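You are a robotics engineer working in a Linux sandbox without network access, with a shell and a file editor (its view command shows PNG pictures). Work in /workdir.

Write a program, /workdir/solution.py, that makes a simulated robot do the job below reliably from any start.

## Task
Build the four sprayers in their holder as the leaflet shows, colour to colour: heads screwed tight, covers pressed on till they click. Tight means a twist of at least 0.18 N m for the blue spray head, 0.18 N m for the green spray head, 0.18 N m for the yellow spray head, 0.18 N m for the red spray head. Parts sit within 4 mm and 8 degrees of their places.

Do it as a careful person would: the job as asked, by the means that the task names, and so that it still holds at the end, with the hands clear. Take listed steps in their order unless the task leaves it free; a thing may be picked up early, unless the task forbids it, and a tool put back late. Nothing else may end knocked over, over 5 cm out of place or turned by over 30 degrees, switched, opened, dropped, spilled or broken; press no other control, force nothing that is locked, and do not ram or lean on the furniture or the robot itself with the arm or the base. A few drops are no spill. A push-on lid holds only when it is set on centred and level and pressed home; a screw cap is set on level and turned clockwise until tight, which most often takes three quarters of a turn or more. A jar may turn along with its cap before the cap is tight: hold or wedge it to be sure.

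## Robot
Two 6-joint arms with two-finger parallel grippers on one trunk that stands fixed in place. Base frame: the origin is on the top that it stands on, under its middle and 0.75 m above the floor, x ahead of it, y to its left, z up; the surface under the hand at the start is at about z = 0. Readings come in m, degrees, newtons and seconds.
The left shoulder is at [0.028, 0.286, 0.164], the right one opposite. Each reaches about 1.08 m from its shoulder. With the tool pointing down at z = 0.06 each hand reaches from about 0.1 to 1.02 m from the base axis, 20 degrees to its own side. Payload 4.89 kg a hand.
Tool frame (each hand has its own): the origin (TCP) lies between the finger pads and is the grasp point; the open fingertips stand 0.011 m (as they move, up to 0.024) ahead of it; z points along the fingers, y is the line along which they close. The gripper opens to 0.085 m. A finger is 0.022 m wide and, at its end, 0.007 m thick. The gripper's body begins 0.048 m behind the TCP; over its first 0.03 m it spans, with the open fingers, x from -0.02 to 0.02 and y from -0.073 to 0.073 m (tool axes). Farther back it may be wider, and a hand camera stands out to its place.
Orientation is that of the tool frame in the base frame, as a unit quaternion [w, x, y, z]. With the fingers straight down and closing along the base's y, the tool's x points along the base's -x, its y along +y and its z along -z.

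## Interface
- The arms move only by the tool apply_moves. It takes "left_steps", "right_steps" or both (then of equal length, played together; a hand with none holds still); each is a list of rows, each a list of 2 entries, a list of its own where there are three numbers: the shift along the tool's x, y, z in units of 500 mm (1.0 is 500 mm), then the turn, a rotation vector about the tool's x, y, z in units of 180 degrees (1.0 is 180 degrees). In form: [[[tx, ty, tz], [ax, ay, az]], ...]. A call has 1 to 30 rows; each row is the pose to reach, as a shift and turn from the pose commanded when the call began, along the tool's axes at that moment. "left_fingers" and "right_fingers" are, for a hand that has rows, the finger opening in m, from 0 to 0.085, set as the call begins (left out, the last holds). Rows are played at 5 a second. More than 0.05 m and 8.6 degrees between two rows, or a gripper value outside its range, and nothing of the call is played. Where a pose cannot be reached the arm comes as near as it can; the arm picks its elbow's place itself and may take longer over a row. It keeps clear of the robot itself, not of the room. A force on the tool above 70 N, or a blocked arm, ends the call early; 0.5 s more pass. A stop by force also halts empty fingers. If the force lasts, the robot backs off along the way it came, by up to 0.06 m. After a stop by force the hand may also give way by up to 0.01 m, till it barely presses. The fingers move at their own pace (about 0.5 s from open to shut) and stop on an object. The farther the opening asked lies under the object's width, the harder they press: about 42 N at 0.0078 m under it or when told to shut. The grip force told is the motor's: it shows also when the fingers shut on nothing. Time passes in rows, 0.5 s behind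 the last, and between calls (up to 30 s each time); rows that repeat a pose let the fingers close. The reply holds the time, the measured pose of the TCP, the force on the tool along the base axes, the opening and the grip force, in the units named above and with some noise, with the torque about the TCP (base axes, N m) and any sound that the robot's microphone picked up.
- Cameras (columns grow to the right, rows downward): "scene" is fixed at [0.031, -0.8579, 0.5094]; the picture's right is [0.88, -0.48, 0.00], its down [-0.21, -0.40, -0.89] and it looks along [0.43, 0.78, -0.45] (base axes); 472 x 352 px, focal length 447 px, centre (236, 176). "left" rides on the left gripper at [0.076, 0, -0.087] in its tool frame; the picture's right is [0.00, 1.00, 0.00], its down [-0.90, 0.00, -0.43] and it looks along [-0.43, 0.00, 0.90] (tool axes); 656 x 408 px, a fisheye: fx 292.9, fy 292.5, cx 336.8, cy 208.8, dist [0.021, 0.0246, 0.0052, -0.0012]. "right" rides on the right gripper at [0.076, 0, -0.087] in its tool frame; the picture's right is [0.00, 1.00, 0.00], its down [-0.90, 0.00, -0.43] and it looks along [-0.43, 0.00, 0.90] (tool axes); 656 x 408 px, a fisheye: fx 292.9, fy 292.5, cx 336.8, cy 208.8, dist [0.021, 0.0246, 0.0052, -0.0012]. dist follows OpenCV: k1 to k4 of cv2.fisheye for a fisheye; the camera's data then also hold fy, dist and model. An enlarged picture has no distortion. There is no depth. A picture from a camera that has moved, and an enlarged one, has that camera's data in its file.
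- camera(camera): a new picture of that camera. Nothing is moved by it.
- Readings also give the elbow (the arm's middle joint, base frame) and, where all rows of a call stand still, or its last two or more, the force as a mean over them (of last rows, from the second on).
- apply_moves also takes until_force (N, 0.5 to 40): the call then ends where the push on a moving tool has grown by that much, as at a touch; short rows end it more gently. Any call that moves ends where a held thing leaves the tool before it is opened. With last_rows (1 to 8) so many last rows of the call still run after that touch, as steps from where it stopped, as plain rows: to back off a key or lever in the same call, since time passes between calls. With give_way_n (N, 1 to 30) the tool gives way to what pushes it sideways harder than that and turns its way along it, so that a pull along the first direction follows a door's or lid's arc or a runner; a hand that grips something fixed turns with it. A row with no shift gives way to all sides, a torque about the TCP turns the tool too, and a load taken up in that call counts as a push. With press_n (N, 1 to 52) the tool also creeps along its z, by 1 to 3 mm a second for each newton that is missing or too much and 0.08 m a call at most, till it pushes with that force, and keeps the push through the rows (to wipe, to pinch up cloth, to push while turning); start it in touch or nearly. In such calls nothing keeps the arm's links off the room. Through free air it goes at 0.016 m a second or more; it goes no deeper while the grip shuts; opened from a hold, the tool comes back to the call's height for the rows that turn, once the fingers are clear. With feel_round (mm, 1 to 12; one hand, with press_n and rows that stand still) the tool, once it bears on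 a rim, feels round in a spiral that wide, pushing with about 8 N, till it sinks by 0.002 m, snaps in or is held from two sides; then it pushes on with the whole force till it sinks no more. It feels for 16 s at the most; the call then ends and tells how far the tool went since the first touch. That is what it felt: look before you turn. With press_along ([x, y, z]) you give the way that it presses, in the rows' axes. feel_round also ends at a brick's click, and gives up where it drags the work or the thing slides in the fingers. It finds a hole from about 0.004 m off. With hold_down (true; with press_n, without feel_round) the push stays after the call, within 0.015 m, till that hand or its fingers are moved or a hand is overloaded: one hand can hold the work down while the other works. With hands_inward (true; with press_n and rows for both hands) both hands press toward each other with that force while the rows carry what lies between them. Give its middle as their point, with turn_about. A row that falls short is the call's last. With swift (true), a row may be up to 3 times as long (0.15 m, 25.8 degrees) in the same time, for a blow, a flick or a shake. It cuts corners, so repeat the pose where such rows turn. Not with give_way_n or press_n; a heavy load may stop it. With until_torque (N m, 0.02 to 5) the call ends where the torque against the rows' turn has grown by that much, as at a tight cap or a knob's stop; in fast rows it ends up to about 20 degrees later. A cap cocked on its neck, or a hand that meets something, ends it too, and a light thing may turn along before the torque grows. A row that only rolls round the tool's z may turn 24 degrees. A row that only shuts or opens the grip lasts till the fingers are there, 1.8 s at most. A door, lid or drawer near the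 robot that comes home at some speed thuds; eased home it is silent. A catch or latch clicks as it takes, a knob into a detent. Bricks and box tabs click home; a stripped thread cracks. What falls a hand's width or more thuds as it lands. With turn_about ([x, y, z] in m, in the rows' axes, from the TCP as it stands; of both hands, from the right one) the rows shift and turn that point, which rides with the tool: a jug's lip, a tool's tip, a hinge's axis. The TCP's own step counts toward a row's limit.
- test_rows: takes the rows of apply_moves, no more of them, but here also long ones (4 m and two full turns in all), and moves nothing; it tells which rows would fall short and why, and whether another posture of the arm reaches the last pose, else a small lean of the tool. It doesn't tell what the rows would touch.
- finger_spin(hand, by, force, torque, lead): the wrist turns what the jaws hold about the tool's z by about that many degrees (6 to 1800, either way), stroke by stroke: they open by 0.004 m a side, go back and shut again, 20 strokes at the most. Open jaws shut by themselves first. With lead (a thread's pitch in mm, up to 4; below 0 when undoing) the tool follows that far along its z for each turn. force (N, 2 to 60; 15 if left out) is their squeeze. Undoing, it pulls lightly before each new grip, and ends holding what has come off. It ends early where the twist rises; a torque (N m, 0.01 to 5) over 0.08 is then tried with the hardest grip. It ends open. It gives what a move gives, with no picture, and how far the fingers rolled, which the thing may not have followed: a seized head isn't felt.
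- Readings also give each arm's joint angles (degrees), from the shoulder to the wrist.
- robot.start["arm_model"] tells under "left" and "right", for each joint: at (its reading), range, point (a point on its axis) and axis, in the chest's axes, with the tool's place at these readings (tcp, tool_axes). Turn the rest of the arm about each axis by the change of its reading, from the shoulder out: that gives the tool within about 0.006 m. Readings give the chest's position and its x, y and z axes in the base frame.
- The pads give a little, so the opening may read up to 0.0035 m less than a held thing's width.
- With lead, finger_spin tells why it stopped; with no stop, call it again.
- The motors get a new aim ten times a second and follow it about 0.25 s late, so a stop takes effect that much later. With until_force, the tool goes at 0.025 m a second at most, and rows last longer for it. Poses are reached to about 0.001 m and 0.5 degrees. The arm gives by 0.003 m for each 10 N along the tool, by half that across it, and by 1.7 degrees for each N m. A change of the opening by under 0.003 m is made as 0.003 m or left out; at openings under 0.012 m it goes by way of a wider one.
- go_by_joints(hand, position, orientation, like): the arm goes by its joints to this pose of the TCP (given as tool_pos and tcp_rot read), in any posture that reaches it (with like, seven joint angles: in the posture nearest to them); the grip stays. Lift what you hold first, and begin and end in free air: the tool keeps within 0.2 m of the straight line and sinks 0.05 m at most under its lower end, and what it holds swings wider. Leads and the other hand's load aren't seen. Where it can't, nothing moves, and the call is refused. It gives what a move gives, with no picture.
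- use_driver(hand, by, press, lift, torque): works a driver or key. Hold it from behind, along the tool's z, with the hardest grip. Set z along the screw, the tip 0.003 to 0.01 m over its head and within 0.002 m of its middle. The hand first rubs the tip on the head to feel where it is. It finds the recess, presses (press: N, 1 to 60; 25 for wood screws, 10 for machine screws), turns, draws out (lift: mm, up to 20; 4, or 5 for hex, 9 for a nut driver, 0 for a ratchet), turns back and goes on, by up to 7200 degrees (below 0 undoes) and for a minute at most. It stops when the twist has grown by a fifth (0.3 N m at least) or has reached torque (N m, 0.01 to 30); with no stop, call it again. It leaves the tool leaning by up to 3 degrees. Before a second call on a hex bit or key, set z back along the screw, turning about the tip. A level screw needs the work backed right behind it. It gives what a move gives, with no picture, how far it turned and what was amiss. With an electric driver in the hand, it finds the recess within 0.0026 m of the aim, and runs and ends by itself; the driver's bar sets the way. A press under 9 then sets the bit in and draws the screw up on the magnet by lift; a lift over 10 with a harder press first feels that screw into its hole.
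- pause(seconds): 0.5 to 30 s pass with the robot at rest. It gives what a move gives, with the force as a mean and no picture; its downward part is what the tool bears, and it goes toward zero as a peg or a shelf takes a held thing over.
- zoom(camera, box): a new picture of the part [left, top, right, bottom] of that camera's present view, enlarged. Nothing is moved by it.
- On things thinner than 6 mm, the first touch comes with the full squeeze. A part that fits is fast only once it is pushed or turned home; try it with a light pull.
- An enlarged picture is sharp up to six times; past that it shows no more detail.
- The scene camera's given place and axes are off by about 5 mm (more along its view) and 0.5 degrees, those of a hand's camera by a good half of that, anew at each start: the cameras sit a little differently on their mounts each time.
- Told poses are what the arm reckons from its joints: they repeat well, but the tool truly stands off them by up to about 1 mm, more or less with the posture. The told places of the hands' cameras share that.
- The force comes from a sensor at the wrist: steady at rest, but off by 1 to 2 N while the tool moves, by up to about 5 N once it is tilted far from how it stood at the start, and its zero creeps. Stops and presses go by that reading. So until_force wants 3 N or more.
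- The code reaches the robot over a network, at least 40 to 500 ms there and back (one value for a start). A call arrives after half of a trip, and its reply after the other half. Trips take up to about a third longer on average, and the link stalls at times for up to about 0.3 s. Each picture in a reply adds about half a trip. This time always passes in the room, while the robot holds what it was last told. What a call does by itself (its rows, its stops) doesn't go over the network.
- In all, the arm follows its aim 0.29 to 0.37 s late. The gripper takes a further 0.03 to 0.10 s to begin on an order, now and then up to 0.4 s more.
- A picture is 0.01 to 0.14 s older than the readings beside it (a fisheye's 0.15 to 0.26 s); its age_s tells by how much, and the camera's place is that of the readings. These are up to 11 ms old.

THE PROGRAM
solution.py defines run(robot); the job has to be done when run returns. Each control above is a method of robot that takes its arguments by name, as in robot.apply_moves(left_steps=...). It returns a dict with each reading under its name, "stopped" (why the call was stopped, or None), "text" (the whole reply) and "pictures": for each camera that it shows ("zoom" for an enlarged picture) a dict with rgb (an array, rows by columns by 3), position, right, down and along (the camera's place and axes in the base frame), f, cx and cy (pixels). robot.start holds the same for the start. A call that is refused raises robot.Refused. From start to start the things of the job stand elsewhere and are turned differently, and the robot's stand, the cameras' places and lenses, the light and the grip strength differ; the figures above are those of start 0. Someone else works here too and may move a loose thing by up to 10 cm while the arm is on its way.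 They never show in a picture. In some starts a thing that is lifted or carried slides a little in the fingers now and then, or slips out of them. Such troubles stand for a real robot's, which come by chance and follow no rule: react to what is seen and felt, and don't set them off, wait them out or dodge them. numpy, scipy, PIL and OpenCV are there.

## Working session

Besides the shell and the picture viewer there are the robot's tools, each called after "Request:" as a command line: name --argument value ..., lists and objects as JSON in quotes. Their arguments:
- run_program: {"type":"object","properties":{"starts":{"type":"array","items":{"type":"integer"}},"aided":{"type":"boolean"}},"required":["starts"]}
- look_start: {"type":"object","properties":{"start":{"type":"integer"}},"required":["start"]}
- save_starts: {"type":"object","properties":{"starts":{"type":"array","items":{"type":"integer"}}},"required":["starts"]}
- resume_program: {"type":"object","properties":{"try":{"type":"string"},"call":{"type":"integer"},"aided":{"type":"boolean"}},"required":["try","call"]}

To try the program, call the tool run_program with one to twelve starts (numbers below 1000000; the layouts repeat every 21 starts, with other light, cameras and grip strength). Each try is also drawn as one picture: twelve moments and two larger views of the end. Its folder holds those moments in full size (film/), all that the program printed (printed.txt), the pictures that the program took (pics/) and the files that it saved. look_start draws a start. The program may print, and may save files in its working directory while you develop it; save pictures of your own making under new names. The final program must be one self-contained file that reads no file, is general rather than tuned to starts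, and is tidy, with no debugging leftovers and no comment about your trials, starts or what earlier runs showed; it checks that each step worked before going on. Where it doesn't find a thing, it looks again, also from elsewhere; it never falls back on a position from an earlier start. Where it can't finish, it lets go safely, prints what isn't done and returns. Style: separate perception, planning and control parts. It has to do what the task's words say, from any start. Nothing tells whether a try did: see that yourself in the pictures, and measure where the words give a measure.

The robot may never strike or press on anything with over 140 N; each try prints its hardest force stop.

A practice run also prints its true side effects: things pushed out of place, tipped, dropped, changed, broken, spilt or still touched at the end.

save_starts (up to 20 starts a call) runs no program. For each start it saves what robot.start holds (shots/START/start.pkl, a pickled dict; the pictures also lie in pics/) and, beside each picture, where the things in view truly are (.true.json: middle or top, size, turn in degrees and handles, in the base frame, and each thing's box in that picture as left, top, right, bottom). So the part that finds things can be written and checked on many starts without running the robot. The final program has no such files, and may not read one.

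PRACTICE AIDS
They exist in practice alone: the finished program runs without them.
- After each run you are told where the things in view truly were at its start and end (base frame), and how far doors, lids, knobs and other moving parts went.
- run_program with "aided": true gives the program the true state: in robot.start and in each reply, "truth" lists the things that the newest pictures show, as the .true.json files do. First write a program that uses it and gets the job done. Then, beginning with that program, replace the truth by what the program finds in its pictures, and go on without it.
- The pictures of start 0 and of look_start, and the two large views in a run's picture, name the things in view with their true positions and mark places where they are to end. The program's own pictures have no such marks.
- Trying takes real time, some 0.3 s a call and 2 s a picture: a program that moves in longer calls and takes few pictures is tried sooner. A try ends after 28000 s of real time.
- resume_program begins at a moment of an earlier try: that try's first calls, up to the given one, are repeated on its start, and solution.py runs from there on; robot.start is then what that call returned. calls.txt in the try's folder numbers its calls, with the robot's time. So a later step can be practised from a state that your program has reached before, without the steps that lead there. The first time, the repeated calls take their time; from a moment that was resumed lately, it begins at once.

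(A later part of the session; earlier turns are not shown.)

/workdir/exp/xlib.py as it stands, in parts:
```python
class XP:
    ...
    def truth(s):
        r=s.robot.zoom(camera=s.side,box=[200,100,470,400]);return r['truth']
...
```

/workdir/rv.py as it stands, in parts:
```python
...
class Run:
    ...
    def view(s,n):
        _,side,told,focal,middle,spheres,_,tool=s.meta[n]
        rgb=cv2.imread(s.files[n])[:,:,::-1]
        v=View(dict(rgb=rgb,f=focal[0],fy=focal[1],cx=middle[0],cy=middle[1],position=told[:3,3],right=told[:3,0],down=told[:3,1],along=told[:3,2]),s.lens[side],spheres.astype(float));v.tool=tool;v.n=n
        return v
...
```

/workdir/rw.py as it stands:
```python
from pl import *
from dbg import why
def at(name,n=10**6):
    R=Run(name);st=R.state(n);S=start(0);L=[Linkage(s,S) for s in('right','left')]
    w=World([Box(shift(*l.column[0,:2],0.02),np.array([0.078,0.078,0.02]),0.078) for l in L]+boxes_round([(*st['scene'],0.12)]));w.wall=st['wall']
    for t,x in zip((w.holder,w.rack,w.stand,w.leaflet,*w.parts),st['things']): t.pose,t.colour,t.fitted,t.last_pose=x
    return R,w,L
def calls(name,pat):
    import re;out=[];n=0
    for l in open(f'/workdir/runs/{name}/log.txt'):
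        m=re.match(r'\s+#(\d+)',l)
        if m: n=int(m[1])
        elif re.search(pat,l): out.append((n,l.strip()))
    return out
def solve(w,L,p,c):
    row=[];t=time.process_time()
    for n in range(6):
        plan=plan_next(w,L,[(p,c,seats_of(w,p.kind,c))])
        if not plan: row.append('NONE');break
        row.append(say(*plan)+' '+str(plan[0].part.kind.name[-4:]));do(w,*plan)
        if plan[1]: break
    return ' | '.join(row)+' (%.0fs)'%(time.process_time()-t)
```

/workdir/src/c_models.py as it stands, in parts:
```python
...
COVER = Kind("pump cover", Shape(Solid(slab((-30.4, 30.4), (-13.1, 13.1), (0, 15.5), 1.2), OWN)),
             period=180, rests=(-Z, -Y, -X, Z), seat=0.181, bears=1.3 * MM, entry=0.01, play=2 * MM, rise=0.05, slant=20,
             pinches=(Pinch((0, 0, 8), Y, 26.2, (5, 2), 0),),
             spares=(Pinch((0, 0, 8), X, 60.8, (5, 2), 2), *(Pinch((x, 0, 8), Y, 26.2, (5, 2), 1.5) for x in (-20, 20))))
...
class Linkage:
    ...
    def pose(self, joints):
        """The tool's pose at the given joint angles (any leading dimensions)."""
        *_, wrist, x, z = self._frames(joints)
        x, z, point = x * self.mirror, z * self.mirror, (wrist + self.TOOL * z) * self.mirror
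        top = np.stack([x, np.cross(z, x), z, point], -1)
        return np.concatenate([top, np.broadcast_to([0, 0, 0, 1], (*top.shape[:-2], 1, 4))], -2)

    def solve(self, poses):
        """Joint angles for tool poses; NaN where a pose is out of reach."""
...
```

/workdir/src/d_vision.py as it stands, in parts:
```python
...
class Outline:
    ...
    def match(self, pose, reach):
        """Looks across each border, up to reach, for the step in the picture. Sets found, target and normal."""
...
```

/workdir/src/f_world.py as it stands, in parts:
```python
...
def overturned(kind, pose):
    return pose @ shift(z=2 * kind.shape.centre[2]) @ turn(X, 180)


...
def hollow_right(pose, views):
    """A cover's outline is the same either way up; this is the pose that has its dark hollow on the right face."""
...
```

```bash
cd /workdir && export OMP_NUM_THREADS=1 && cat dev.py | head -20 && grep -nE "cover" runs/045_start49/log.txt | sed -n 1,60p | cut -c1-190
```

```text
import glob,os,json,pickle,sys,time
for _f in sorted(glob.glob('/workdir/src/*.py')): exec(compile(open(_f).read(),_f,'exec'))
from tools import montage,loadpic,P,plane_view
np.set_printoptions(precision=4,suppress=True,linewidth=200)
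def table_of(rgb):
    l=log_colour(rgb).reshape(-1,3);d=l[:,0]-l[:,2];k=(l[:,1]>np.percentile(l[:,1],45))&(d<0.6)
    k&=d>np.percentile(d[k],40)
    return np.median(l[k],0)
def draw(view,outs,pose,scale=1,im=None):
    im=cv2.resize(view.rgb,None,fx=scale,fy=scale,interpolation=cv2.INTER_CUBIC) if im is None else im
    for o in outs:
        px=view.project(carry(pose,o.points))
        for p,t,f in zip(px,o.target,o.found):
            c=lambda a:tuple(((a+0.5)*scale*16-8).astype(int).tolist())
            cv2.circle(im,c(p),16,(255,0,255) if f else (255,255,255),-1,cv2.LINE_AA,4)
            if f: cv2.line(im,c(p),c(t),(0,255,255),1,cv2.LINE_AA,4)
    return im
def pv(v,o,u,w,ur,vr,res,**k):
    p=dict(rgb=v.rgb,position=v.pose[:3,3],right=v.pose[:3,0],down=v.pose[:3,1],along=v.pose[:3,2],f=v.focal[0],cx=v.middle[0],cy=v.middle[1])
    return plane_view(p,o,u,w,ur,vr,res,**k)
39:   detect 20 views: head stand [322 305 12] t0, tube rack [320 -329 29] t0, blue bottle [358 114 73] t0, green bottle [412 236 73] t0, yellow bottle [136 -33 73] t0, red bottle [390 -36 7
106:     fit blue pump cover 82/83 moved [-1.9 1.0 -0.0] [-0.0 -0.0 -0.4] ERR [-1.0 0.6 -0.2] yaw -0.0 tilt 0.0/0
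129:     fit blue pump cover 46/46 moved [0.0 -0.7 -0.0] [-0.0 0.0 0.1] ERR [-1.0 -0.0 -0.2] yaw 0.1 tilt 0.0/0
199:     fit green pump cover 228/239 moved [-0.4 -0.5 0.0] [0.0 0.0 0.0] ERR [0.3 0.0 -0.2] yaw -0.7 tilt 0.0/0
532:     fit red pump cover 113/113 moved [-2.6 0.3 -0.0] [-0.0 -0.0 0.4] 
537:     fit red pump cover 69/69 moved [0.2 0.6 0.0] [-0.0 0.0 -0.1] 
608:     fit blue pump cover 114/114 moved [-0.0 0.5 0.0] [-0.0 -0.0 -0.2] ERR [-1.1 0.4 -0.2] yaw -0.1 tilt 0.0/0
612:     fit blue pump cover 5/5 moved [0.6 0.6 0.0] [-0.0 0.0 0.6] ERR [-0.5 1.1 -0.2] yaw 0.5 tilt 0.0/0
677:== advance pump cover ['red', 'yellow', 'green', 'blue'] after call 492 cpu 110
678:-- pick green pump cover [97 126 8] right cost 0.8 slant 0 w 26 open 46 release 46 to [294.5 31.5 181.2]
683:     fit green pump cover 129/132 moved [-1.0 0.2 -0.0] [0.0 -0.0 0.3] ERR [-0.7 0.2 -0.2] yaw -0.4 tilt 0.0/0
686:     fit green pump cover 132/132 moved [0.1 0.2 -0.0] [0.0 -0.0 -0.0] ERR [-0.6 0.4 -0.3] yaw -0.4 tilt 0.0/0
692:!! TROUBLE the green pump cover has slipped
693:== advance pump cover ['red', 'yellow', 'green', 'blue'] after call 502 cpu 111
699:     fit blue pump cover 130/130 moved [2.5 -1.0 0.0] [-0.0 0.0 0.1] ERR [1.4 -0.5 -0.2] yaw -0.0 tilt 0.0/0
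700:   detect 2 views: green pump cover [194 183 8] t0, green pump cover [194 183 8] t0
701:-- searched green pump cover calls 5 at [194 183 8] tilt 0  | true [193 183 8] tilt 180
702:== advance pump cover ['red', 'yellow', 'green', 'blue'] after call 507 cpu 112
703:-- pick green pump cover [194 183 8] right cost 0.6 slant 0 w 26 open 46 release 46 to [294.5 31.5 181.2]
707:     fit green pump cover 126/126 moved [-2.3 0.5 -0.0] [0.0 0.0 0.0] ERR [-1.1 0.5 -0.3] yaw -0.2 tilt 0.0/180
710:     fit green pump cover 132/132 moved [0.7 0.3 -0.0] [-0.0 0.0 0.1] ERR [-0.4 0.8 -0.3] yaw -0.1 tilt 0.0/180
717:     fit green pump cover 86/87 moved [-0.3 -0.2 0.8] [-0.0 0.2 -0.1] ERR [-1.0 0.4 -0.6] yaw -0.3 tilt 0.5/180
718:     fit green pump cover 87/89 moved [-0.5 -0.2 1.2] [-0.0 -0.2 -0.1] ERR [-1.1 0.7 -1.1] yaw -0.3 tilt 0.1/180
719:     inhand green pump cover [-0.3 -0.2 0.8] [-0.0 0.2 -0.1] close 0.94
737:-- lowered green pump cover False calls 15 at [1.7 1.0 50.0] seat [0.0 0.0 0.0]
740:     fit green pump cover 87/90 moved [0.0 0.1 0.1] [-0.0 0.1 0.0] ERR [-1.0 0.8 -1.5] yaw -0.3 tilt 0.0/180
741:     fit green pump cover 87/90 moved [0.0 0.1 0.2] [-0.0 0.1 0.0] ERR [-1.0 0.8 -1.5] yaw -0.3 tilt 0.1/180
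742:     inhand green pump cover [0.0 0.1 0.1] [-0.0 0.1 0.0] close 0.94
784:-- lowered green pump cover False calls 39 at [3.4 2.1 50.0] seat [0.0 0.0 0.0]
785:!! TROUBLE the green pump cover does not go onto its seat
788:     fit green pump cover 85/89 moved [0.5 -0.3 -0.3] [-0.0 -0.3 0.2] ERR [-1.9 0.2 -1.8] yaw -0.5 tilt 0.1/180
789:     fit green pump cover 85/89 moved [0.5 -0.3 -0.2] [-0.0 -0.7 0.2] ERR [-1.9 0.2 -1.9] yaw -0.5 tilt 0.5/180
790:     inhand green pump cover [0.5 -0.3 -0.3] [-0.0 -0.3 0.2] close 0.94
796:== advance pump cover ['red', 'yellow', 'green', 'blue'] after call 583 cpu 113
797:-- pick green pump cover [160 100 8] right cost 1.1 slant 0 w 26 open 46 release 46 to [294.3 32.1 181.2]
801:     fit green pump cover 128/132 moved [1.2 1.0 -0.0] [0.0 0.0 0.0] 
804:     fit green pump cover 132/132 moved [0.4 0.1 -0.0] [-0.0 0.0 0.1] 
811:     fit green pump cover 87/90 moved [1.4 0.6 1.7] [0.0 0.4 -0.1] ERR [-0.9 0.4 -0.3] yaw 0.2 tilt 0.7/180
812:     fit green pump cover 88/92 moved [0.8 0.6 2.9] [0.0 -0.7 -0.1] ERR [-0.8 -0.2 -1.5] yaw 0.2 tilt 0.4/180
813:     inhand green pump cover [1.4 0.6 1.7] [0.0 0.4 -0.1] close 0.86
831:-- lowered green pump cover False calls 15 at [-1.7 -1.1 50.0] seat [0.0 0.0 0.0]
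834:     fit green pump cover 89/90 moved [-0.3 -0.2 0.8] [0.0 0.2 0.1] ERR [-0.8 0.1 -0.4] yaw 0.0 tilt 0.2/180
835:     fit green pump cover 88/90 moved [-0.6 -0.2 1.3] [0.0 -0.2 0.1] ERR [-0.8 -0.1 -0.9] yaw 0.0 tilt 0.2/180
836:     inhand green pump cover [-0.3 -0.2 0.8] [0.0 0.2 0.1] close 0.94
878:-- lowered green pump cover False calls 39 at [-3.4 -2.1 50.0] seat [0.0 0.0 0.0]
879:!! TROUBLE the green pump cover does not go onto its seat
883:     fit green pump cover 88/93 moved [-0.2 0.3 1.9] [0.0 0.4 -0.0] ERR [-0.2 0.7 0.1] yaw 0.0 tilt 0.3/180
884:     fit green pump cover 88/94 moved [-1.2 0.3 3.3] [0.0 -0.1 -0.0] ERR [0.7 1.2 -1.3] yaw 0.0 tilt 0.3/180
885:     inhand green pump cover [-1.2 0.3 3.3] [0.0 -0.1 -0.0] close 0.91
891:== advance pump cover ['red', 'yellow', 'green', 'blue'] after call 660 cpu 116
892:-- pick green pump cover [540 -360 8] right cost 5.5 slant 0 w 26 open 46 release 46 to [295.1 31.6 181.2]
896:     fit green pump cover 124/126 moved [-0.2 -0.2 -0.0] [-0.0 -0.0 -0.2] 
899:     fit green pump cover 132/132 moved [0.5 -0.3 -0.0] [0.0 -0.0 0.1] 
906:     fit green pump cover 85/87 moved [-1.1 0.5 0.4] [0.0 0.1 0.3] ERR [-0.5 0.2 -0.4] yaw 0.2 tilt 0.4/180
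907:     fit green pump cover 85/87 moved [-1.3 0.5 0.8] [0.0 -0.3 0.3] ERR [-0.5 -0.0 -0.8] yaw 0.2 tilt 0.4/180
908:     inhand green pump cover [-1.1 0.5 0.4] [0.0 0.1 0.3] close 0.92
926:-- lowered green pump cover False calls 15 at [-1.7 -1.1 50.0] seat [0.0 0.0 0.0]
929:     fit green pump cover 83/87 moved [-0.3 -0.6 0.2] [0.0 -0.0 -0.1] ERR [-0.7 0.2 -0.9] yaw -0.3 tilt 0.1/180
930:     fit green pump cover 83/89 moved [-0.3 -0.6 0.3] [0.0 -0.2 -0.1] ERR [-0.7 0.1 -1.0] yaw -0.3 tilt 0.3/180
931:     inhand green pump cover [-0.3 -0.6 0.2] [0.0 -0.0 -0.1] close 0.90
```

```bash
cd /workdir && export OMP_NUM_THREADS=1 && cat > t.py <<'E'
from rw import *
import re
# every cover fit with a truth: does hollow_right give the true side?
tot=bad=0
for name in sorted(os.listdir('runs')):
    if not name.startswith(('045','042')): continue
    try: R=Run(name)
    except Exception as e: continue
    n=0;truth={}
    for l in open(R.dir+'/log.txt'):
        m=re.match(r'\s+#(\d+)',l)
        if m: n=int(m[1])
        m=re.match(r'\s+fit (\w+) pump cover.*tilt [\d.]+/(\d+)',l)
        if m: truth[n,m[1]]=int(m[2])
    for f in R.d['fits']:
        n,k,c,p0,p=f[:5]
        if k!='pump cover' or p[2,3]>0.03 or abs(p[2,2])<0.9 or n not in R.meta: continue
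        t=truth.get((n,c))
        v=R.view(n)
        up=p if p[2,2]>0 else overturned(COVER,p)
        a=hollow_right(up,[v])[2,2];b=hollow_right(overturned(COVER,up),[v])[2,2]
        tot+=1
        exp=-1 if (t or 0)>90 else 1
        if a*exp<0 or b*exp<0: print(name,n,c,t,'%.0f %.0f'%(a,b),'d %.0f'%(1000*np.linalg.norm(v.pose[:3,3]-p[:3,3])));bad+=1
print(tot,bad)
E
python t.py
```

```text
042_start28 103 blue 0 1 -1 d 270
042_start28 135 blue 0 1 -1 d 599
042_start28 135 green 0 1 -1 d 638
042_start28 135 red None 1 -1 d 731
042_start28 135 yellow None 1 -1 d 772
042_start28 160 blue 0 1 -1 d 739
042_start28 160 green 0 1 -1 d 752
042_start28 160 red None 1 -1 d 856
042_start28 160 yellow None 1 -1 d 907
042_start28 173 yellow None 1 -1 d 604
042_start28 216 blue 0 1 -1 d 600
042_start28 216 green 0 1 -1 d 640
042_start28 216 red None 1 -1 d 733
042_start28 241 blue 0 1 -1 d 739
042_start28 241 green 0 1 -1 d 751
042_start28 241 red None 1 -1 d 856
042_start28 241 yellow None 1 -1 d 906
042_start28 254 yellow None 1 -1 d 603
042_start28 327 green 0 1 -1 d 217
042_start28 370 blue 0 1 -1 d 600
042_start28 370 green 0 1 -1 d 639
042_start28 370 red None 1 -1 d 732
042_start28 686 red None 1 -1 d 204
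042_start34 149 red None 1 -1 d 165
042_start34 149 green 0 1 -1 d 241
042_start34 319 blue 0 1 -1 d 209
042_start34 398 blue 0 1 -1 d 270
042_start35 148 green 0 1 -1 d 216
042_start36 55 red None 1 -1 d 525
042_start36 55 yellow None 1 -1 d 596
042_start36 55 green 0 1 -1 d 606
042_start36 55 blue 0 1 -1 d 756
042_start36 67 blue 0 1 -1 d 669
042_start36 77 red None 1 -1 d 597
042_start36 77 yellow None 1 -1 d 662
042_start36 77 green 0 1 -1 d 684
042_start36 77 blue 0 1 -1 d 816
042_start36 196 yellow None 1 -1 d 185
042_start36 214 yellow None 1 -1 d 150
042_start36 338 red None 1 -1 d 525
042_start36 338 yellow None 1 -1 d 595
042_start36 338 green 0 1 -1 d 606
042_start36 338 blue 0 1 -1 d 756
042_start36 350 blue 0 1 -1 d 669
042_start36 363 red None 1 -1 d 604
042_start36 363 yellow None 1 -1 d 676
042_start36 363 green 0 1 -1 d 746
042_start36 363 blue 0 1 -1 d 865
042_start36 615 red None 1 -1 d 524
042_start36 615 yellow None 1 -1 d 596
042_start36 615 green 0 1 -1 d 605
042_start36 615 blue 0 1 -1 d 757
042_start36 638 red None 1 -1 d 525
042_start36 638 yellow None 1 -1 d 596
042_start36 638 green 0 1 -1 d 605
042_start36 638 blue 0 1 -1 d 757
042_start37 166 red None 1 -1 d 215
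042_start37 181 red None 1 -1 d 156
042_start37 212 blue 0 1 -1 d 188
042_start38 72 yellow None 1 -1 d 274
042_start38 131 yellow None 1 -1 d 240
042_start38 316 green 0 1 -1 d 521
042_start38 378 red None 1 -1 d 190
042_start38 378 yellow None 1 -1 d 255
042_start38 469 yellow None 1 -1 d 530
042_start38 469 blue 0 1 -1 d 523
042_start38 469 red None 1 -1 d 563
042_start38 469 green 0 1 -1 d 682
042_start38 510 yellow None 1 -1 d 226
042_start39 394 yellow None 1 -1 d 192
042_start39 689 blue 0 1 -1 d 214
042_start39 703 yellow None -1 -1 d 288
042_start39 705 yellow None -1 -1 d 161
042_start39 779 yellow None -1 -1 d 289
042_start39 781 yellow None -1 -1 d 161
042_start39 855 yellow None -1 -1 d 288
042_start39 857 yellow None -1 -1 d 166
042_start39 930 yellow None -1 -1 d 287
042_start39 932 yellow None -1 -1 d 166
042_start39 1007 yellow None -1 -1 d 287
042_start39 1009 yellow None -1 -1 d 161
042_start39 1084 yellow None -1 -1 d 289
042_start39 1086 yellow None -1 -1 d 157
042_start39 1159 yellow None -1 -1 d 290
042_start39 1161 yellow None -1 -1 d 157
042_start39 1237 yellow None -1 -1 d 288
042_start39 1239 yellow None -1 -1 d 162
042_start40 344 red None 1 -1 d 656
042_start40 344 green 0 1 -1 d 523
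042_start40 344 yellow None 1 -1 d 712
042_start40 356 blue 0 1 -1 d 625
042_start40 369 red None 1 -1 d 788
042_start40 369 green 0 1 -1 d 632
042_start40 369 yellow None 1 -1 d 837
042_start40 369 blue 0 1 -1 d 1045
042_start40 382 blue 0 1 -1 d 680
042_start40 635 yellow None 1 -1 d 162
042_start40 685 yellow None -1 -1 d 289
042_start40 687 yellow None -1 -1 d 163
042_start40 761 yellow None -1 -1 d 290
042_start40 763 yellow None -1 -1 d 163
042_start40 838 yellow None -1 -1 d 289
042_start40 840 yellow None -1 -1 d 157
045_start26 111 yellow None 1 -1 d 202
045_start26 513 blue 0 1 -1 d 150
045_start27 309 blue 0 1 -1 d 264
045_start29 500 blue 0 1 -1 d 165
045_start29 517 blue 0 1 -1 d 204
045_start33 97 red None 1 -1 d 118
045_start33 97 green 0 1 -1 d 209
045_start33 113 red None 1 -1 d 207
045_start49 436 blue 0 1 -1 d 183
045_start49 586 green None -1 -1 d 277
045_start49 588 green None -1 -1 d 151
045_start49 663 green None -1 -1 d 278
045_start49 665 green None -1 -1 d 150
045_start49 892 green None -1 -1 d 285
045_start49 894 green None -1 -1 d 158
045_start49 1094 green None -1 -1 d 277
045_start49 1096 green None -1 -1 d 151
045_start55 123 red None 1 -1 d 168
045_start55 123 green 0 1 -1 d 244
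045_start55 233 blue 0 1 -1 d 211
045_start56 129 red None 1 -1 d 235
045_start56 152 yellow None 1 -1 d 552
045_start56 168 yellow None 1 -1 d 516
045_start56 168 blue 0 1 -1 d 567
045_start56 168 red None 1 -1 d 546
045_start56 168 green 0 1 -1 d 575
045_start56 194 yellow None 1 -1 d 593
045_start56 194 blue 0 1 -1 d 694
045_start56 194 red None 1 -1 d 634
045_start56 194 green 0 1 -1 d 688
045_start56 481 yellow None 1 -1 d 202
045_start56 500 blue 0 1 -1 d 164
045_start57 127 yellow None 1 -1 d 193
045_start57 237 green 0 1 -1 d 229
045_start57 295 green 0 1 -1 d 229
045_start58 117 red None 1 -1 d 222
045_start58 147 red None 1 -1 d 195
045_start58 147 blue 0 1 -1 d 210
045_start58 284 yellow None 1 -1 d 161
045_start58 290 yellow None 1 -1 d 177
045_start58 555 green 0 1 -1 d 181
045_start58 555 red None 1 -1 d 245
045_start59 70 yellow None 1 -1 d 272
045_start59 115 yellow None 1 -1 d 239
045_start59 454 red None 1 -1 d 189
045_start60 283 yellow None 1 -1 d 191
045_start60 476 blue 0 1 -1 d 216
620 150
```

```bash
cd /workdir && export OMP_NUM_THREADS=1 && cat > t.py <<'E'
from rw import *
for name,n,c in (('045_start49',507,'green'),('042_start39',702,'yellow'),('042_start40',684,'yellow')):
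    R,w,L=at(name,n)
    p=[p for p in w.parts if p.kind is COVER and p.colour==c][0]
    if p.pose[2,2]>0: p.pose=overturned(COVER,p.pose)
    print(name,p.centre,solve(w,L,p,c))
E
python t.py; sed -n 1,200p src/c_models.py | grep -n -A22 "^Pinch\|^RING\|^COVER\|^TUBE" | cut -c1-170 | head -120
```

```text
045_start49 [0.1942 0.183  0.0077] DOWN g:r 9.2 s50/40 w26+20 over | DOWN g:l 5.4 s40/50 w26+20 over | g:r 0.5 s0/0 w26+20 over (14s)
042_start39 [ 0.2194 -0.1057  0.0077] DOWN y:l 4.6 s30/60 w26+20 over | DOWN y:r 6.4 s30/60 w26+20 over | y:r 0.7 s0/0 w26+20 over (6s)
042_start40 [0.2335 0.1782 0.0077] DOWN y:r 4.7 s30/60 w26+20 over | DOWN y:r 5.5 s40/50 w26+20 over | y:r 0.6 s0/0 w26+20 over (2s)
11:Pinch = namedtuple("Pinch", "point axis width depths cost tilt short", defaults=(180, 0))
12-
13-
14-@dataclass(eq=False)
15-class Kind:
16-    """A kind of thing. A part's origin is the middle of its foot, and z is up when it is fitted."""
17-    name: str
18-    shape: Shape
19-    tones: tuple = (OWN,)     # the tones by which it is seen
20-    period: float = 360       # it looks the same after this turn about z
21-    rests: tuple = (-Z,)      # directions that can point down when it lies about, the handiest first
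22-    pinches: tuple = ()       # the pinches by which it can be fitted
23-    spares: tuple = ()        # those that are only good for moving it about
24-    seat: float = 0.0         # height of its origin above the table once it is fitted
25-    bears: float = 0.0        # how far above its seat it comes to rest before it is turned or pressed
26-    entry: float = 0.0        # how far above its seat it catches if it is off centre
27-    play: float = 0.0         # it goes on from at least one point of a grid this fine
28-    rise: float = 0.06        # how far above its seat it is clear of everything that it enters
29-    slant: float = 60         # how far the tool may lean when it is fitted
30-
31-
32-POCKET_PITCH = 109.6 * MM
33-STRIPS = Kind("colour strips", Shape(*(Solid(slab((-30, 30), (-37, -27.7), (38.7, 39)) + (k - 1.5) * POCKET_PITCH * X, colour)
--
64:RING = Kind("neck ring", Shape(upright_round(OWN, (20.7, 0), (20.7, 11), hole=((14.65, 0), (14.65, 11)))),
65-            period=0, rests=(-Z, -X), seat=0.122, entry=0.03, play=1.2 * MM,
66-            pinches=(Pinch((0, 0, 5.5), Y, 41.4, (2.5, 0), 0), Pinch((0, 0, 5.5), Y, 41.4, (-2,), 1.4, tilt=20)))
67:TUBE = Kind("dip tube", Shape(
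68-    upright_round(WHITE, (2.4, 0), (2.4, 126)),
69-    upright_round(WHITE, (2.4, 126), (8, 136.5)),
70-    upright_round(BLACK, (12.7, 136.5), (12.7, 139)),
71-    upright_round(WHITE, (6, 139), (6, 151))),
72-    tones=(BLACK,), period=0, rests=(-Z, unit(-X - 0.075 * Z)), seat=0.016, entry=0.136, play=7 * MM, rise=0.16,
73-    pinches=(Pinch((0, 0, 146), Y, 12, (3.5,), 0, tilt=20), Pinch((0, 0, 108), Y, 4.8, (6, 2.5, 0), 1, short=50),
74-             Pinch((0, 0, 80), Y, 4.8, (6, 2.5, 0), 2.5, short=78)),
75-    spares=(Pinch((0, 0, 50), Y, 4.8, (4, 2), 3), Pinch((0, 0, 20), Y, 4.8, (4, 2), 3.5)))
76-HEAD = Kind("spray head", Shape(
77-    upright_round(OWN, (17.5, 0), (17.5, 18.8), (17.1, 22.2)),
78-    upright_round(OWN, (12.25, 22.2), (12.25, 33.6)),
79-    Solid(np.r_[slab((-22.7, 31.1), (-10.75, 10.75), (33.6, 33.7)), slab((-27.6, 35.9), (-12, 12), (46.4, 46.5))], OWN),
80-    Solid(slab((26.3, 34.4), (-6, 6), (20, 33.6)), WHITE),
81-    Solid(np.r_[slab((26.3, 34.4), (-6, 6), (20, 20.1)), slab((39, 43), (-6.75, 6.75), (4, 4.1))], WHITE),
82-    Solid(slab((-15.5, 23.65), (-7.85, 7.85), (46.5, 57.3), 0.8), WHITE),
83-    Solid(slab((36, 50.4), (-7.85, 7.85), (35, 50.2), 0.8), WHITE)),
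84-    rests=(-Z, unit(-X - 0.22 * Z), unit(Y + 0.18 * Z), unit(-Y + 0.18 * Z), unit(X - 0.24 * Z), Z),
85-    seat=0.134, bears=5.5 * MM, entry=0.0195, play=1.2 * MM, slant=5,
86-    pinches=(Pinch((0, 0, 40), Y, 24, (7, 4), 0),),
87-    spares=(Pinch((25, 0, 41), Y, 24, (5,), 1.5), Pinch((-17, 0, 41), Y, 24, (5,), 1.5), Pinch((0, 0, 10), Y, 35, (6,), 1.5),
88-            Pinch((11.4, 0, 44), X, 78, (8, 5, 2), 3), Pinch((0, 0, 28.6), Z, 57.3, (12, 7), 3)))
89:COVER = Kind("pump cover", Shape(Solid(slab((-30.4, 30.4), (-13.1, 13.1), (0, 15.5), 1.2), OWN)),
90-             period=180, rests=(-Z, -Y, -X, Z), seat=0.181, bears=1.3 * MM, entry=0.01, play=2 * MM, rise=0.05, slant=20,
91-             pinches=(Pinch((0, 0, 8), Y, 26.2, (5, 2), 0),),
92-             spares=(Pinch((0, 0, 8), X, 60.8, (5, 2), 2), *(Pinch((x, 0, 8), Y, 26.2, (5, 2), 1.5) for x in (-20, 20))))
93-HOLLOW = np.array([19.6, 7.9]) * MM   # half the length and width of the opening in a cover's underside
94-STEPS = (BOTTLE, RING, TUBE, HEAD, COVER)
95-
96-
97-@dataclass(eq=False)
98-class Thing:
99-    kind: Kind
100-    colour: str = ""
101-    pose: np.ndarray = None   # None while its place is not known
102-    fitted: bool = False
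103-    last_pose: np.ndarray = None
104-
105-    def forget(self):
106-        self.last_pose, self.pose, self.fitted = self.pose, None, False
107-
108-    def __str__(self):
109-        return f"{self.colour} {self.kind.name}".strip()
110-
111-    @property
```

```bash
cd /workdir && grep -nE "^-- |^==|^!!|detect" runs/045_start56/log.txt | cut -c1-200 | sed -n 1,60p
```

```text
40:   detect 20 views: head stand [370 255 12] t0, tube rack [370 -380 29] t0, blue bottle [612 -380 73] t0, green bottle [555 290 73] t0, yellow bottle [416 -165 73] t0, red bottle [444 -26 73] t0, b
41:== advance bottle ['red', 'yellow', 'green', 'blue'] after call 39 cpu 43
42:-- pick red bottle [444 -26 73] left cost 0.1 slant 0 w 44 open 64 release 64 to [345.6 -233.8 6.1]
57:-- lowered red bottle True calls 2 at [0.0 0.0 1.1] seat [0.0 0.0 0.0]
62:== advance bottle ['yellow', 'green', 'blue'] after call 52 cpu 44
63:-- pick yellow bottle [416 -165 73] left cost 0.2 slant 0 w 44 open 64 release 64 to [345.1 -124.2 6.1]
78:-- lowered yellow bottle True calls 2 at [0.0 0.0 0.5] seat [0.0 0.0 0.0]
83:== advance bottle ['green', 'blue'] after call 65 cpu 44
84:-- pick green bottle [555 290 73] left cost 0.2 slant 0 w 44 open 64 release 64 to [344.7 -14.6 6.1]
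99:-- lowered green bottle True calls 2 at [0.0 0.0 0.7] seat [0.0 0.0 0.0]
104:== advance bottle ['blue'] after call 78 cpu 45
105:-- pick blue bottle [612 -380 73] right cost 0.1 slant 0 w 44 open 64 release 64 to [344.2 95.0 6.1]
123:-- lowered blue bottle True calls 2 at [0.0 0.0 -0.2] seat [0.0 0.0 0.0]
128:== advance neck ring ['red', 'yellow', 'green', 'blue'] after call 93 cpu 45
129:-- pick red neck ring [278 -214 5] left cost 3.0 slant 10 w 41 open 61 release 61 to [345.6 -233.8 122.1]
151:-- lowered red neck ring True calls 2 at [0.0 -0.0 -0.7] seat [0.0 0.0 0.0]
156:== advance neck ring ['yellow', 'green', 'blue'] after call 109 cpu 51
157:-- pick green neck ring [292 -470 5] left cost 3.3 slant 10 w 41 open 61 release 61 to [344.7 -14.6 122.1]
178:-- lowered green neck ring True calls 2 at [0.0 0.0 -1.1] seat [0.0 0.0 0.0]
183:== advance neck ring ['yellow', 'blue'] after call 125 cpu 56
184:-- pick blue neck ring [230 -37 6] left cost 0.7 slant 0 w 41 open 61 release 61 to [344.2 95.0 122.1]
205:-- lowered blue neck ring True calls 2 at [0.0 0.0 0.1] seat [0.0 0.0 0.0]
210:== advance neck ring ['yellow'] after call 140 cpu 61
211:-- pick dip tube [267 -382 83] right cost 7.9 slant 50 w 5 open 25 release 25 to [562.4 -254.8 2.5]
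219:!! TROUBLE the fingers met something on their way to the dip tube
222:== advance neck ring ['yellow'] after call 146 cpu 76
231:   detect 2 views: dip tube MISSING, dip tube MISSING
240:   detect 3 views: dip tube MISSING, dip tube MISSING
251:   detect 4 views: dip tube MISSING, dip tube MISSING
280:   detect 12 views: dip tube MISSING, dip tube MISSING
306:   detect 20 views: dip tube MISSING, dip tube MISSING
332:   detect 28 views: dip tube MISSING, dip tube MISSING
356:   detect 34 views: dip tube MISSING, dip tube MISSING
357:-- searched dip tube calls 59 NOT FOUND  | true [368 -323 393] tilt 37
358:== advance neck ring ['yellow'] after call 205 cpu 133
359:== advance neck ring ['yellow'] after call 205 cpu 149
360:!! GIVE UP ['yellow'] no hand can get at its neck ring
361:== advance dip tube ['red', 'green', 'blue'] after call 205 cpu 162
362:-- pick dip tube [402 -381 83] right cost 0.5 slant 0 w 12 open 32 release 32 to [345.6 -233.8 16.1]
380:-- lowered dip tube True calls 3 at [0.0 0.0 0.3] seat [0.0 0.0 0.0]
385:== advance dip tube ['green', 'blue'] after call 220 cpu 164
386:-- pick dip tube [336 -380 83] right cost 0.7 slant 0 w 12 open 32 release 32 to [344.7 -14.6 16.1]
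401:-- lowered dip tube True calls 3 at [0.0 0.0 0.1] seat [0.0 0.0 0.0]
406:== advance dip tube ['blue'] after call 234 cpu 166
407:-- pick dip tube [472 -381 83] right cost 0.4 slant 0 w 12 open 32 release 32 to [344.2 95.0 16.1]
423:-- lowered dip tube True calls 3 at [0.0 0.0 0.0] seat [0.0 0.0 0.0]
428:== advance spray head ['red', 'green', 'blue'] after call 249 cpu 169
429:-- pick red spray head [256 353 29] right cost 0.9 slant 0 w 24 open 44 release 44 to [345.6 -233.8 134.1]
440:!! TROUBLE the red spray head is no longer where it was
442:== advance spray head ['red', 'green', 'blue'] after call 257 cpu 169
450:   detect 2 views: red spray head [193 383 29] t0, dip tube MISSING, red spray head [193 383 29] t0
451:-- searched red spray head calls 5 at [193 383 29] tilt 0  | true None
452:== advance spray head ['red', 'green', 'blue'] after call 262 cpu 171
453:-- pick green spray head [432 377 29] right cost 2.9 slant 0 w 24 open 44 release 44 to [344.7 -14.6 134.1]
482:-- lowered green spray head True calls 10 at [-0.6 -1.0 5.7] seat [1.1 0.3 0.0]
526:-- screwed green spray head heading -89.6 Tz 0.09
532:== advance spray head ['red', 'blue'] after call 330 cpu 173
533:-- pick blue spray head [170 275 29] right cost 1.4 slant 0 w 24 open 44 release 44 to [344.2 95.0 134.1]
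562:-- lowered blue spray head True calls 6 at [1.2 -0.0 5.2] seat [0.4 0.4 0.0]
609:-- screwed blue spray head heading -96.3 Tz 0.04
```

```bash
cd /workdir && sed -n 210,232p runs/045_start56/log.txt | cut -c1-220; ls runs/045_start56/pics | sed -n 1,200p | tr '\n' ' ' | cut -c1-1500; cat src/h_control.py
```

```text
== advance neck ring ['yellow'] after call 140 cpu 61
-- pick dip tube [267 -382 83] right cost 7.9 slant 50 w 5 open 25 release 25 to [562.4 -254.8 2.5]
  #141 t304 r 16 fingers=0.0248 [265.1 -362.3 193.0] yaw -88.2 F [0.4 1.3 0.9] Tz -0.06 w 25.3 0 q 124   
  #142 zoom right
     fit dip tube 38/45 moved [-0.5 0.7 -0.0] [0.0 -0.0 -0.0] ERR [-1.0 -0.9 0.5] yaw 0.0 tilt 0.0/1
     fit dip tube 34/35 moved [-0.7 0.5 -0.0] [0.0 0.0 0.0] ERR [-1.2 0.5 0.5] yaw 0.0 tilt 0.0/0
     fit yellow neck ring 60/60 moved [0.2 -1.2 -0.0] [0.0 -0.0 1.9] ERR [-0.0 -1.6 -0.5] yaw 0.0 tilt 0.0/0
  #143 t305 r 1  [265.0 -361.5 193.1] yaw -88.1 F [0.8 1.2 0.6] Tz -0.10 w 25.3 0 q 124   
  #144 t308 r 14 force=5 [265.3 -362.6 156.5] yaw -88.2 F [0.9 0.6 0.3] Tz -0.11 w 25.5 1 q 124 row 10 (right hand): touch  
!! TROUBLE the fingers met something on their way to the dip tube
  #145 t309 r 3  [264.6 -362.3 228.0] yaw -88.0 F [0.3 0.9 0.7] Tz -0.06 w 25.5 1 q 124   
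  #146 t310 l 1  [344.2 95.2 223.7] yaw -89.6 F [0.3 -1.0 -0.2] Tz 0.00 w 61.6 0 q -59   
== advance neck ring ['yellow'] after call 146 cpu 76
  #147 t314 r 15  [366.2 -230.8 339.6] yaw -0.1 F [0.3 -0.5 -0.2] Tz -0.01 w 25.5 0 q 10   
  #148 zoom right
  #149 t316 r 10  [446.1 -392.6 340.4] yaw -59.7 F [0.8 -0.1 0.1] Tz -0.01 w 25.5 0 q 44   
  #150 zoom right
     fit dip tube 110/110 moved [0.2 -0.3 -0.0] [-0.0 -0.0 0.0] ERR [-0.3 -0.2 0.5] yaw 0.0 tilt 0.0/0
     fit dip tube 111/111 moved [0.1 -0.3 -0.0] [0.0 -0.0 -0.0] ERR [-0.7 -1.2 0.5] yaw 0.0 tilt 0.0/1
     fit yellow neck ring 313/313 moved [0.1 1.4 -0.0] [0.0 -0.0 0.7] ERR [0.1 -0.2 -0.5] yaw 0.0 tilt 0.0/0
     fit yellow pump cover 190/190 moved [0.0 -0.6 -0.0] [-0.0 -0.0 -0.1] 
   detect 2 views: dip tube MISSING, dip tube MISSING
     fit dip tube 0/54 moved [0.0 0.0 -0.0] [0.0 0.0 0.0] ERR [-70.0 -0.9 0.5] yaw 0.0 tilt 0.0/0
000_left.json 000_left.png 000_right.json 000_right.png 000_scene.json 000_scene.png 006_zoom.json 006_zoom.png 007_zoom.json 007_zoom.png 010_zoom.json 010_zoom.png 011_zoom.json 011_zoom.png 013_zoom.json 013_zoom.png 014_zoom.json 014_zoom.png 017_zoom.json 017_zoom.png 018_zoom.json 018_zoom.png 021_zoom.json 021_zoom.png 025_zoom.json 025_zoom.png 029_zoom.json 029_zoom.png 030_zoom.json 030_zoom.png 032_zoom.json 032_zoom.png 033_zoom.json 033_zoom.png 036_zoom.json 036_zoom.png 037_zoom.json 037_zoom.png 039_zoom.json 039_zoom.png 040_zoom.json 040_zoom.png 043_zoom.json 043_zoom.png 048_zoom.json 048_zoom.png 051_zoom.json 051_zoom.png 059_zoom.json 059_zoom.png 065_zoom.json 065_zoom.png 067_zoom.json 067_zoom.png 075_zoom.json 075_zoom.png 081_zoom.json 081_zoom.png 083_zoom.json 083_zoom.png 091_zoom.json 091_zoom.png 097_zoom.json 097_zoom.png 102_zoom.json 102_zoom.png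 109_zoom.json 109_zoom.png 115_zoom.json 115_zoom.png 119_zoom.json 119_zoom.png 121_zoom.json 121_zoom.png 128_zoom.json 128_zoom.png 134_zoom.json 134_zoom.png 136_zoom.json 136_zoom.png 138_zoom.json 138_zoom.png 147_zoom.json 147_zoom.png 152_zoom.json 152_zoom.png 155_zoom.json 155_zoom.png 157_zoom.json 157_zoom.png 163_zoom.json 163_zoom.png 169_zoom.json 169_zoom.png 172_zoom.json 172_zoom.png 178_zoom.json 178_zoom.png 180_zoom.json 180_zoom.png 182_zoom.json 182_zoom.png 186_zoom.json 186_zoom.png 189_zoom.json 189_zoom.png 190_zoom.json 190_zoom.png 193_zoom.json 193_zoom.png 194_zoom.js


# ======================================================================
# Control
# ======================================================================

class Trouble(Exception):
    """A step did not go as planned."""


class Mishap(Trouble):
    """Trouble that came by chance and says nothing against the plan."""


class Shortfall(Trouble):
    """An arm has stopped short of its aim without having met anything."""


class Link:
    """The robot, with its latest readings."""

    def __init__(self, robot):
        self.robot, self.readings = robot, dict(robot.start)
        self.sounds = ""

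    def call(self, control, **arguments):
        try:
            reply = getattr(self.robot, control)(**arguments)
        except self.robot.Refused as refusal:
            raise Trouble(f"{control} was refused: {refusal}") from None
        self.readings.update(reply)
        self.sounds += str(reply.get("heard", ""))
        return reply


class Arm:
    """Moves one arm through given tool poses and takes pictures with its camera."""

    CAMERA = shift(0.076, 0, -0.087) @ turn(Y, -25.5) @ turn(Z, 90)
    FOCAL, MIDDLE, SIZE = 293, np.array([336, 208]), np.array([656, 408])
    SHUT = 1.2 * MM   # fingers that are open no wider than this hold nothing

    def __init__(self, link, side):
        self.link, self.side = link, side
        self.linkage, self.lens = Linkage(side, link.readings), Lens()
        self.load = None   # the part in the fingers
        self.grip = None   # how it is held
        self.way_back = None   # the transfer that puts it back where it was
        self.aim = self.pose   # the pose last commanded; the measured one scatters round it

    def reading(self, name):
        return np.array(self.link.readings[f"{self.side}_{name}"], float)

    @property
    def pose(self):
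        pose = shift(*self.reading("tool_pos"))
        pose[:3, :3] = Rotation.from_quat(np.roll(self.reading("tcp_rot"), -1)).as_matrix()
        return pose

    @property
    def joints(self):
        return np.delete(self.reading("joint angles"), 2)

    @property
    def opening(self):
        return float(np.clip(self.reading("gripper_width"), 0, 0.085))

    @property
    def hand(self):
        if self.load is None:
            return hand_with(self.opening)
        return hand_with(self.opening, self.load.kind, inverse(self.grip.tool))

    def pinches(self, width):
        """Whether the fingers press on something of about this width."""
        return self.reading("grasp_force") > 10 and max(width - 5.5 * MM, self.SHUT) < self.opening < width + 3.5 * MM

    @property
    def spheres(self):
        return self.linkage.all_spheres(self.joints, round(self.opening, 3))

    def play(self, poses, fingers=None, **options):
        """Goes through the poses, one a row, and tells why the robot stopped early, or None."""
        poses = list(poses)
        while poses:
            steps = []
            while poses and len(steps) < 30 and separation(self.aim, poses[0])[1] < 170:
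                end = squared(poses.pop(0))
                steps.append(inverse(self.aim) @ end)
            arguments = {f"{self.side}_steps": [[(s[:3, 3] / 0.5).tolist(), (rotation_vector(s) / 180).tolist()] for s in steps]}
            if fingers is not None:
                arguments[f"{self.side}_fingers"] = float(fingers)
            stopped = self.link.call("apply_moves", **arguments, **options)["stopped"]
            self.aim = self.pose if stopped else end
            self._follow_load()
            if stopped:
                return stopped
        return None

    def _follow_load(self):
        part = self.load
        if part is None:
            return
        part.pose = self.aim @ inverse(self.grip.tool)
        if not self.pinches(self.grip.width):
            self.grip = self.grip._replace(width=self.opening)
            if self.opening <= self.SHUT:
                self.load = None
                part.forget()
            raise Mishap(f"the {part} has slipped")

    def move(self, poses, fingers=None):
        """Goes through the poses in free air."""
        stopped = self.play(poses, fingers)
        distance, angle = separation(self.pose, poses[-1])
        self.aim = between(self.aim, self.pose, 0.3 if distance < 3 * MM and angle < 1.5 else 1)
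        if stopped:
            raise Trouble(f"the {self.side} arm was stopped: {stopped}")
        if distance > 0.012 or angle > 4:
            raise Shortfall(f"the {self.side} arm fell short")

    def line(self, target):
        self.move(straight(self.aim, target, 0.035))

    def hop(self, target):
        """Goes to a pose nearby: first up, then across, then down."""
        height = max(self.aim[2, 3], target[2, 3])
        corners = [self.aim, *(shift(z=height - pose[2, 3]) @ pose for pose in (self.aim, target)), target]
        self.move([pose for a, b in zip(corners, corners[1:]) for pose in straight(a, b, 0.035)])

    def feel(self, poses, force=4):
        """Goes slowly down through the poses. True if something was touched on the way."""
        touched = bool(self.play(poses, until_force=force))
        if touched:
            nearest = min(poses, key=lambda pose: separation(pose, self.pose)[0])
            self.aim = shift(z=self.pose[2, 3] - nearest[2, 3]) @ nearest
            self._follow_load()
        elif separation(self.pose, self.aim)[0] > 6 * MM and self.load is None:
            self.aim = self.pose
            raise Shortfall(f"the {self.side} arm fell short")
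        return touched

    def feel_to(self, target, force=4, step=4.5 * MM):
        return self.feel(straight(self.aim, target, step), force)

    def set_fingers(self, opening):
        self.play([self.aim], opening)
        for _ in range(3):
            if abs(self.opening - opening) > 3 * MM and (opening > self.opening or self.reading("grasp_force") < 20):
                self.play([self.aim] * 2, opening)

    def pixels(self, points):
        """Roughly where points show in the camera's picture."""
        local = carry(inverse(self.pose @ self.CAMERA), np.reshape(points, (-1, 3)))
        return self.MIDDLE + self.FOCAL * np.arctan2(np.hypot(*local.T[:2]), local[:, 2])[:, None] * unit(local[:, :2])

    def zoom_box(self, points, field):
        """The box of the camera's picture that shows some points and at least a field of view."""
        pixels = np.clip(self.pixels(points), 0, self.SIZE)
        width = np.clip(np.ptp(pixels, axis=0).max() + 30, self.FOCAL * np.radians(field), 380)
        half = width / 2 * self.SIZE / self.SIZE[0]
        middle = np.clip((pixels.min(0) + pixels.max(0)) / 2, half + 1, self.SIZE - half - 1)
        return [*(middle - half).tolist(), *(middle + half).tolist()]
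```

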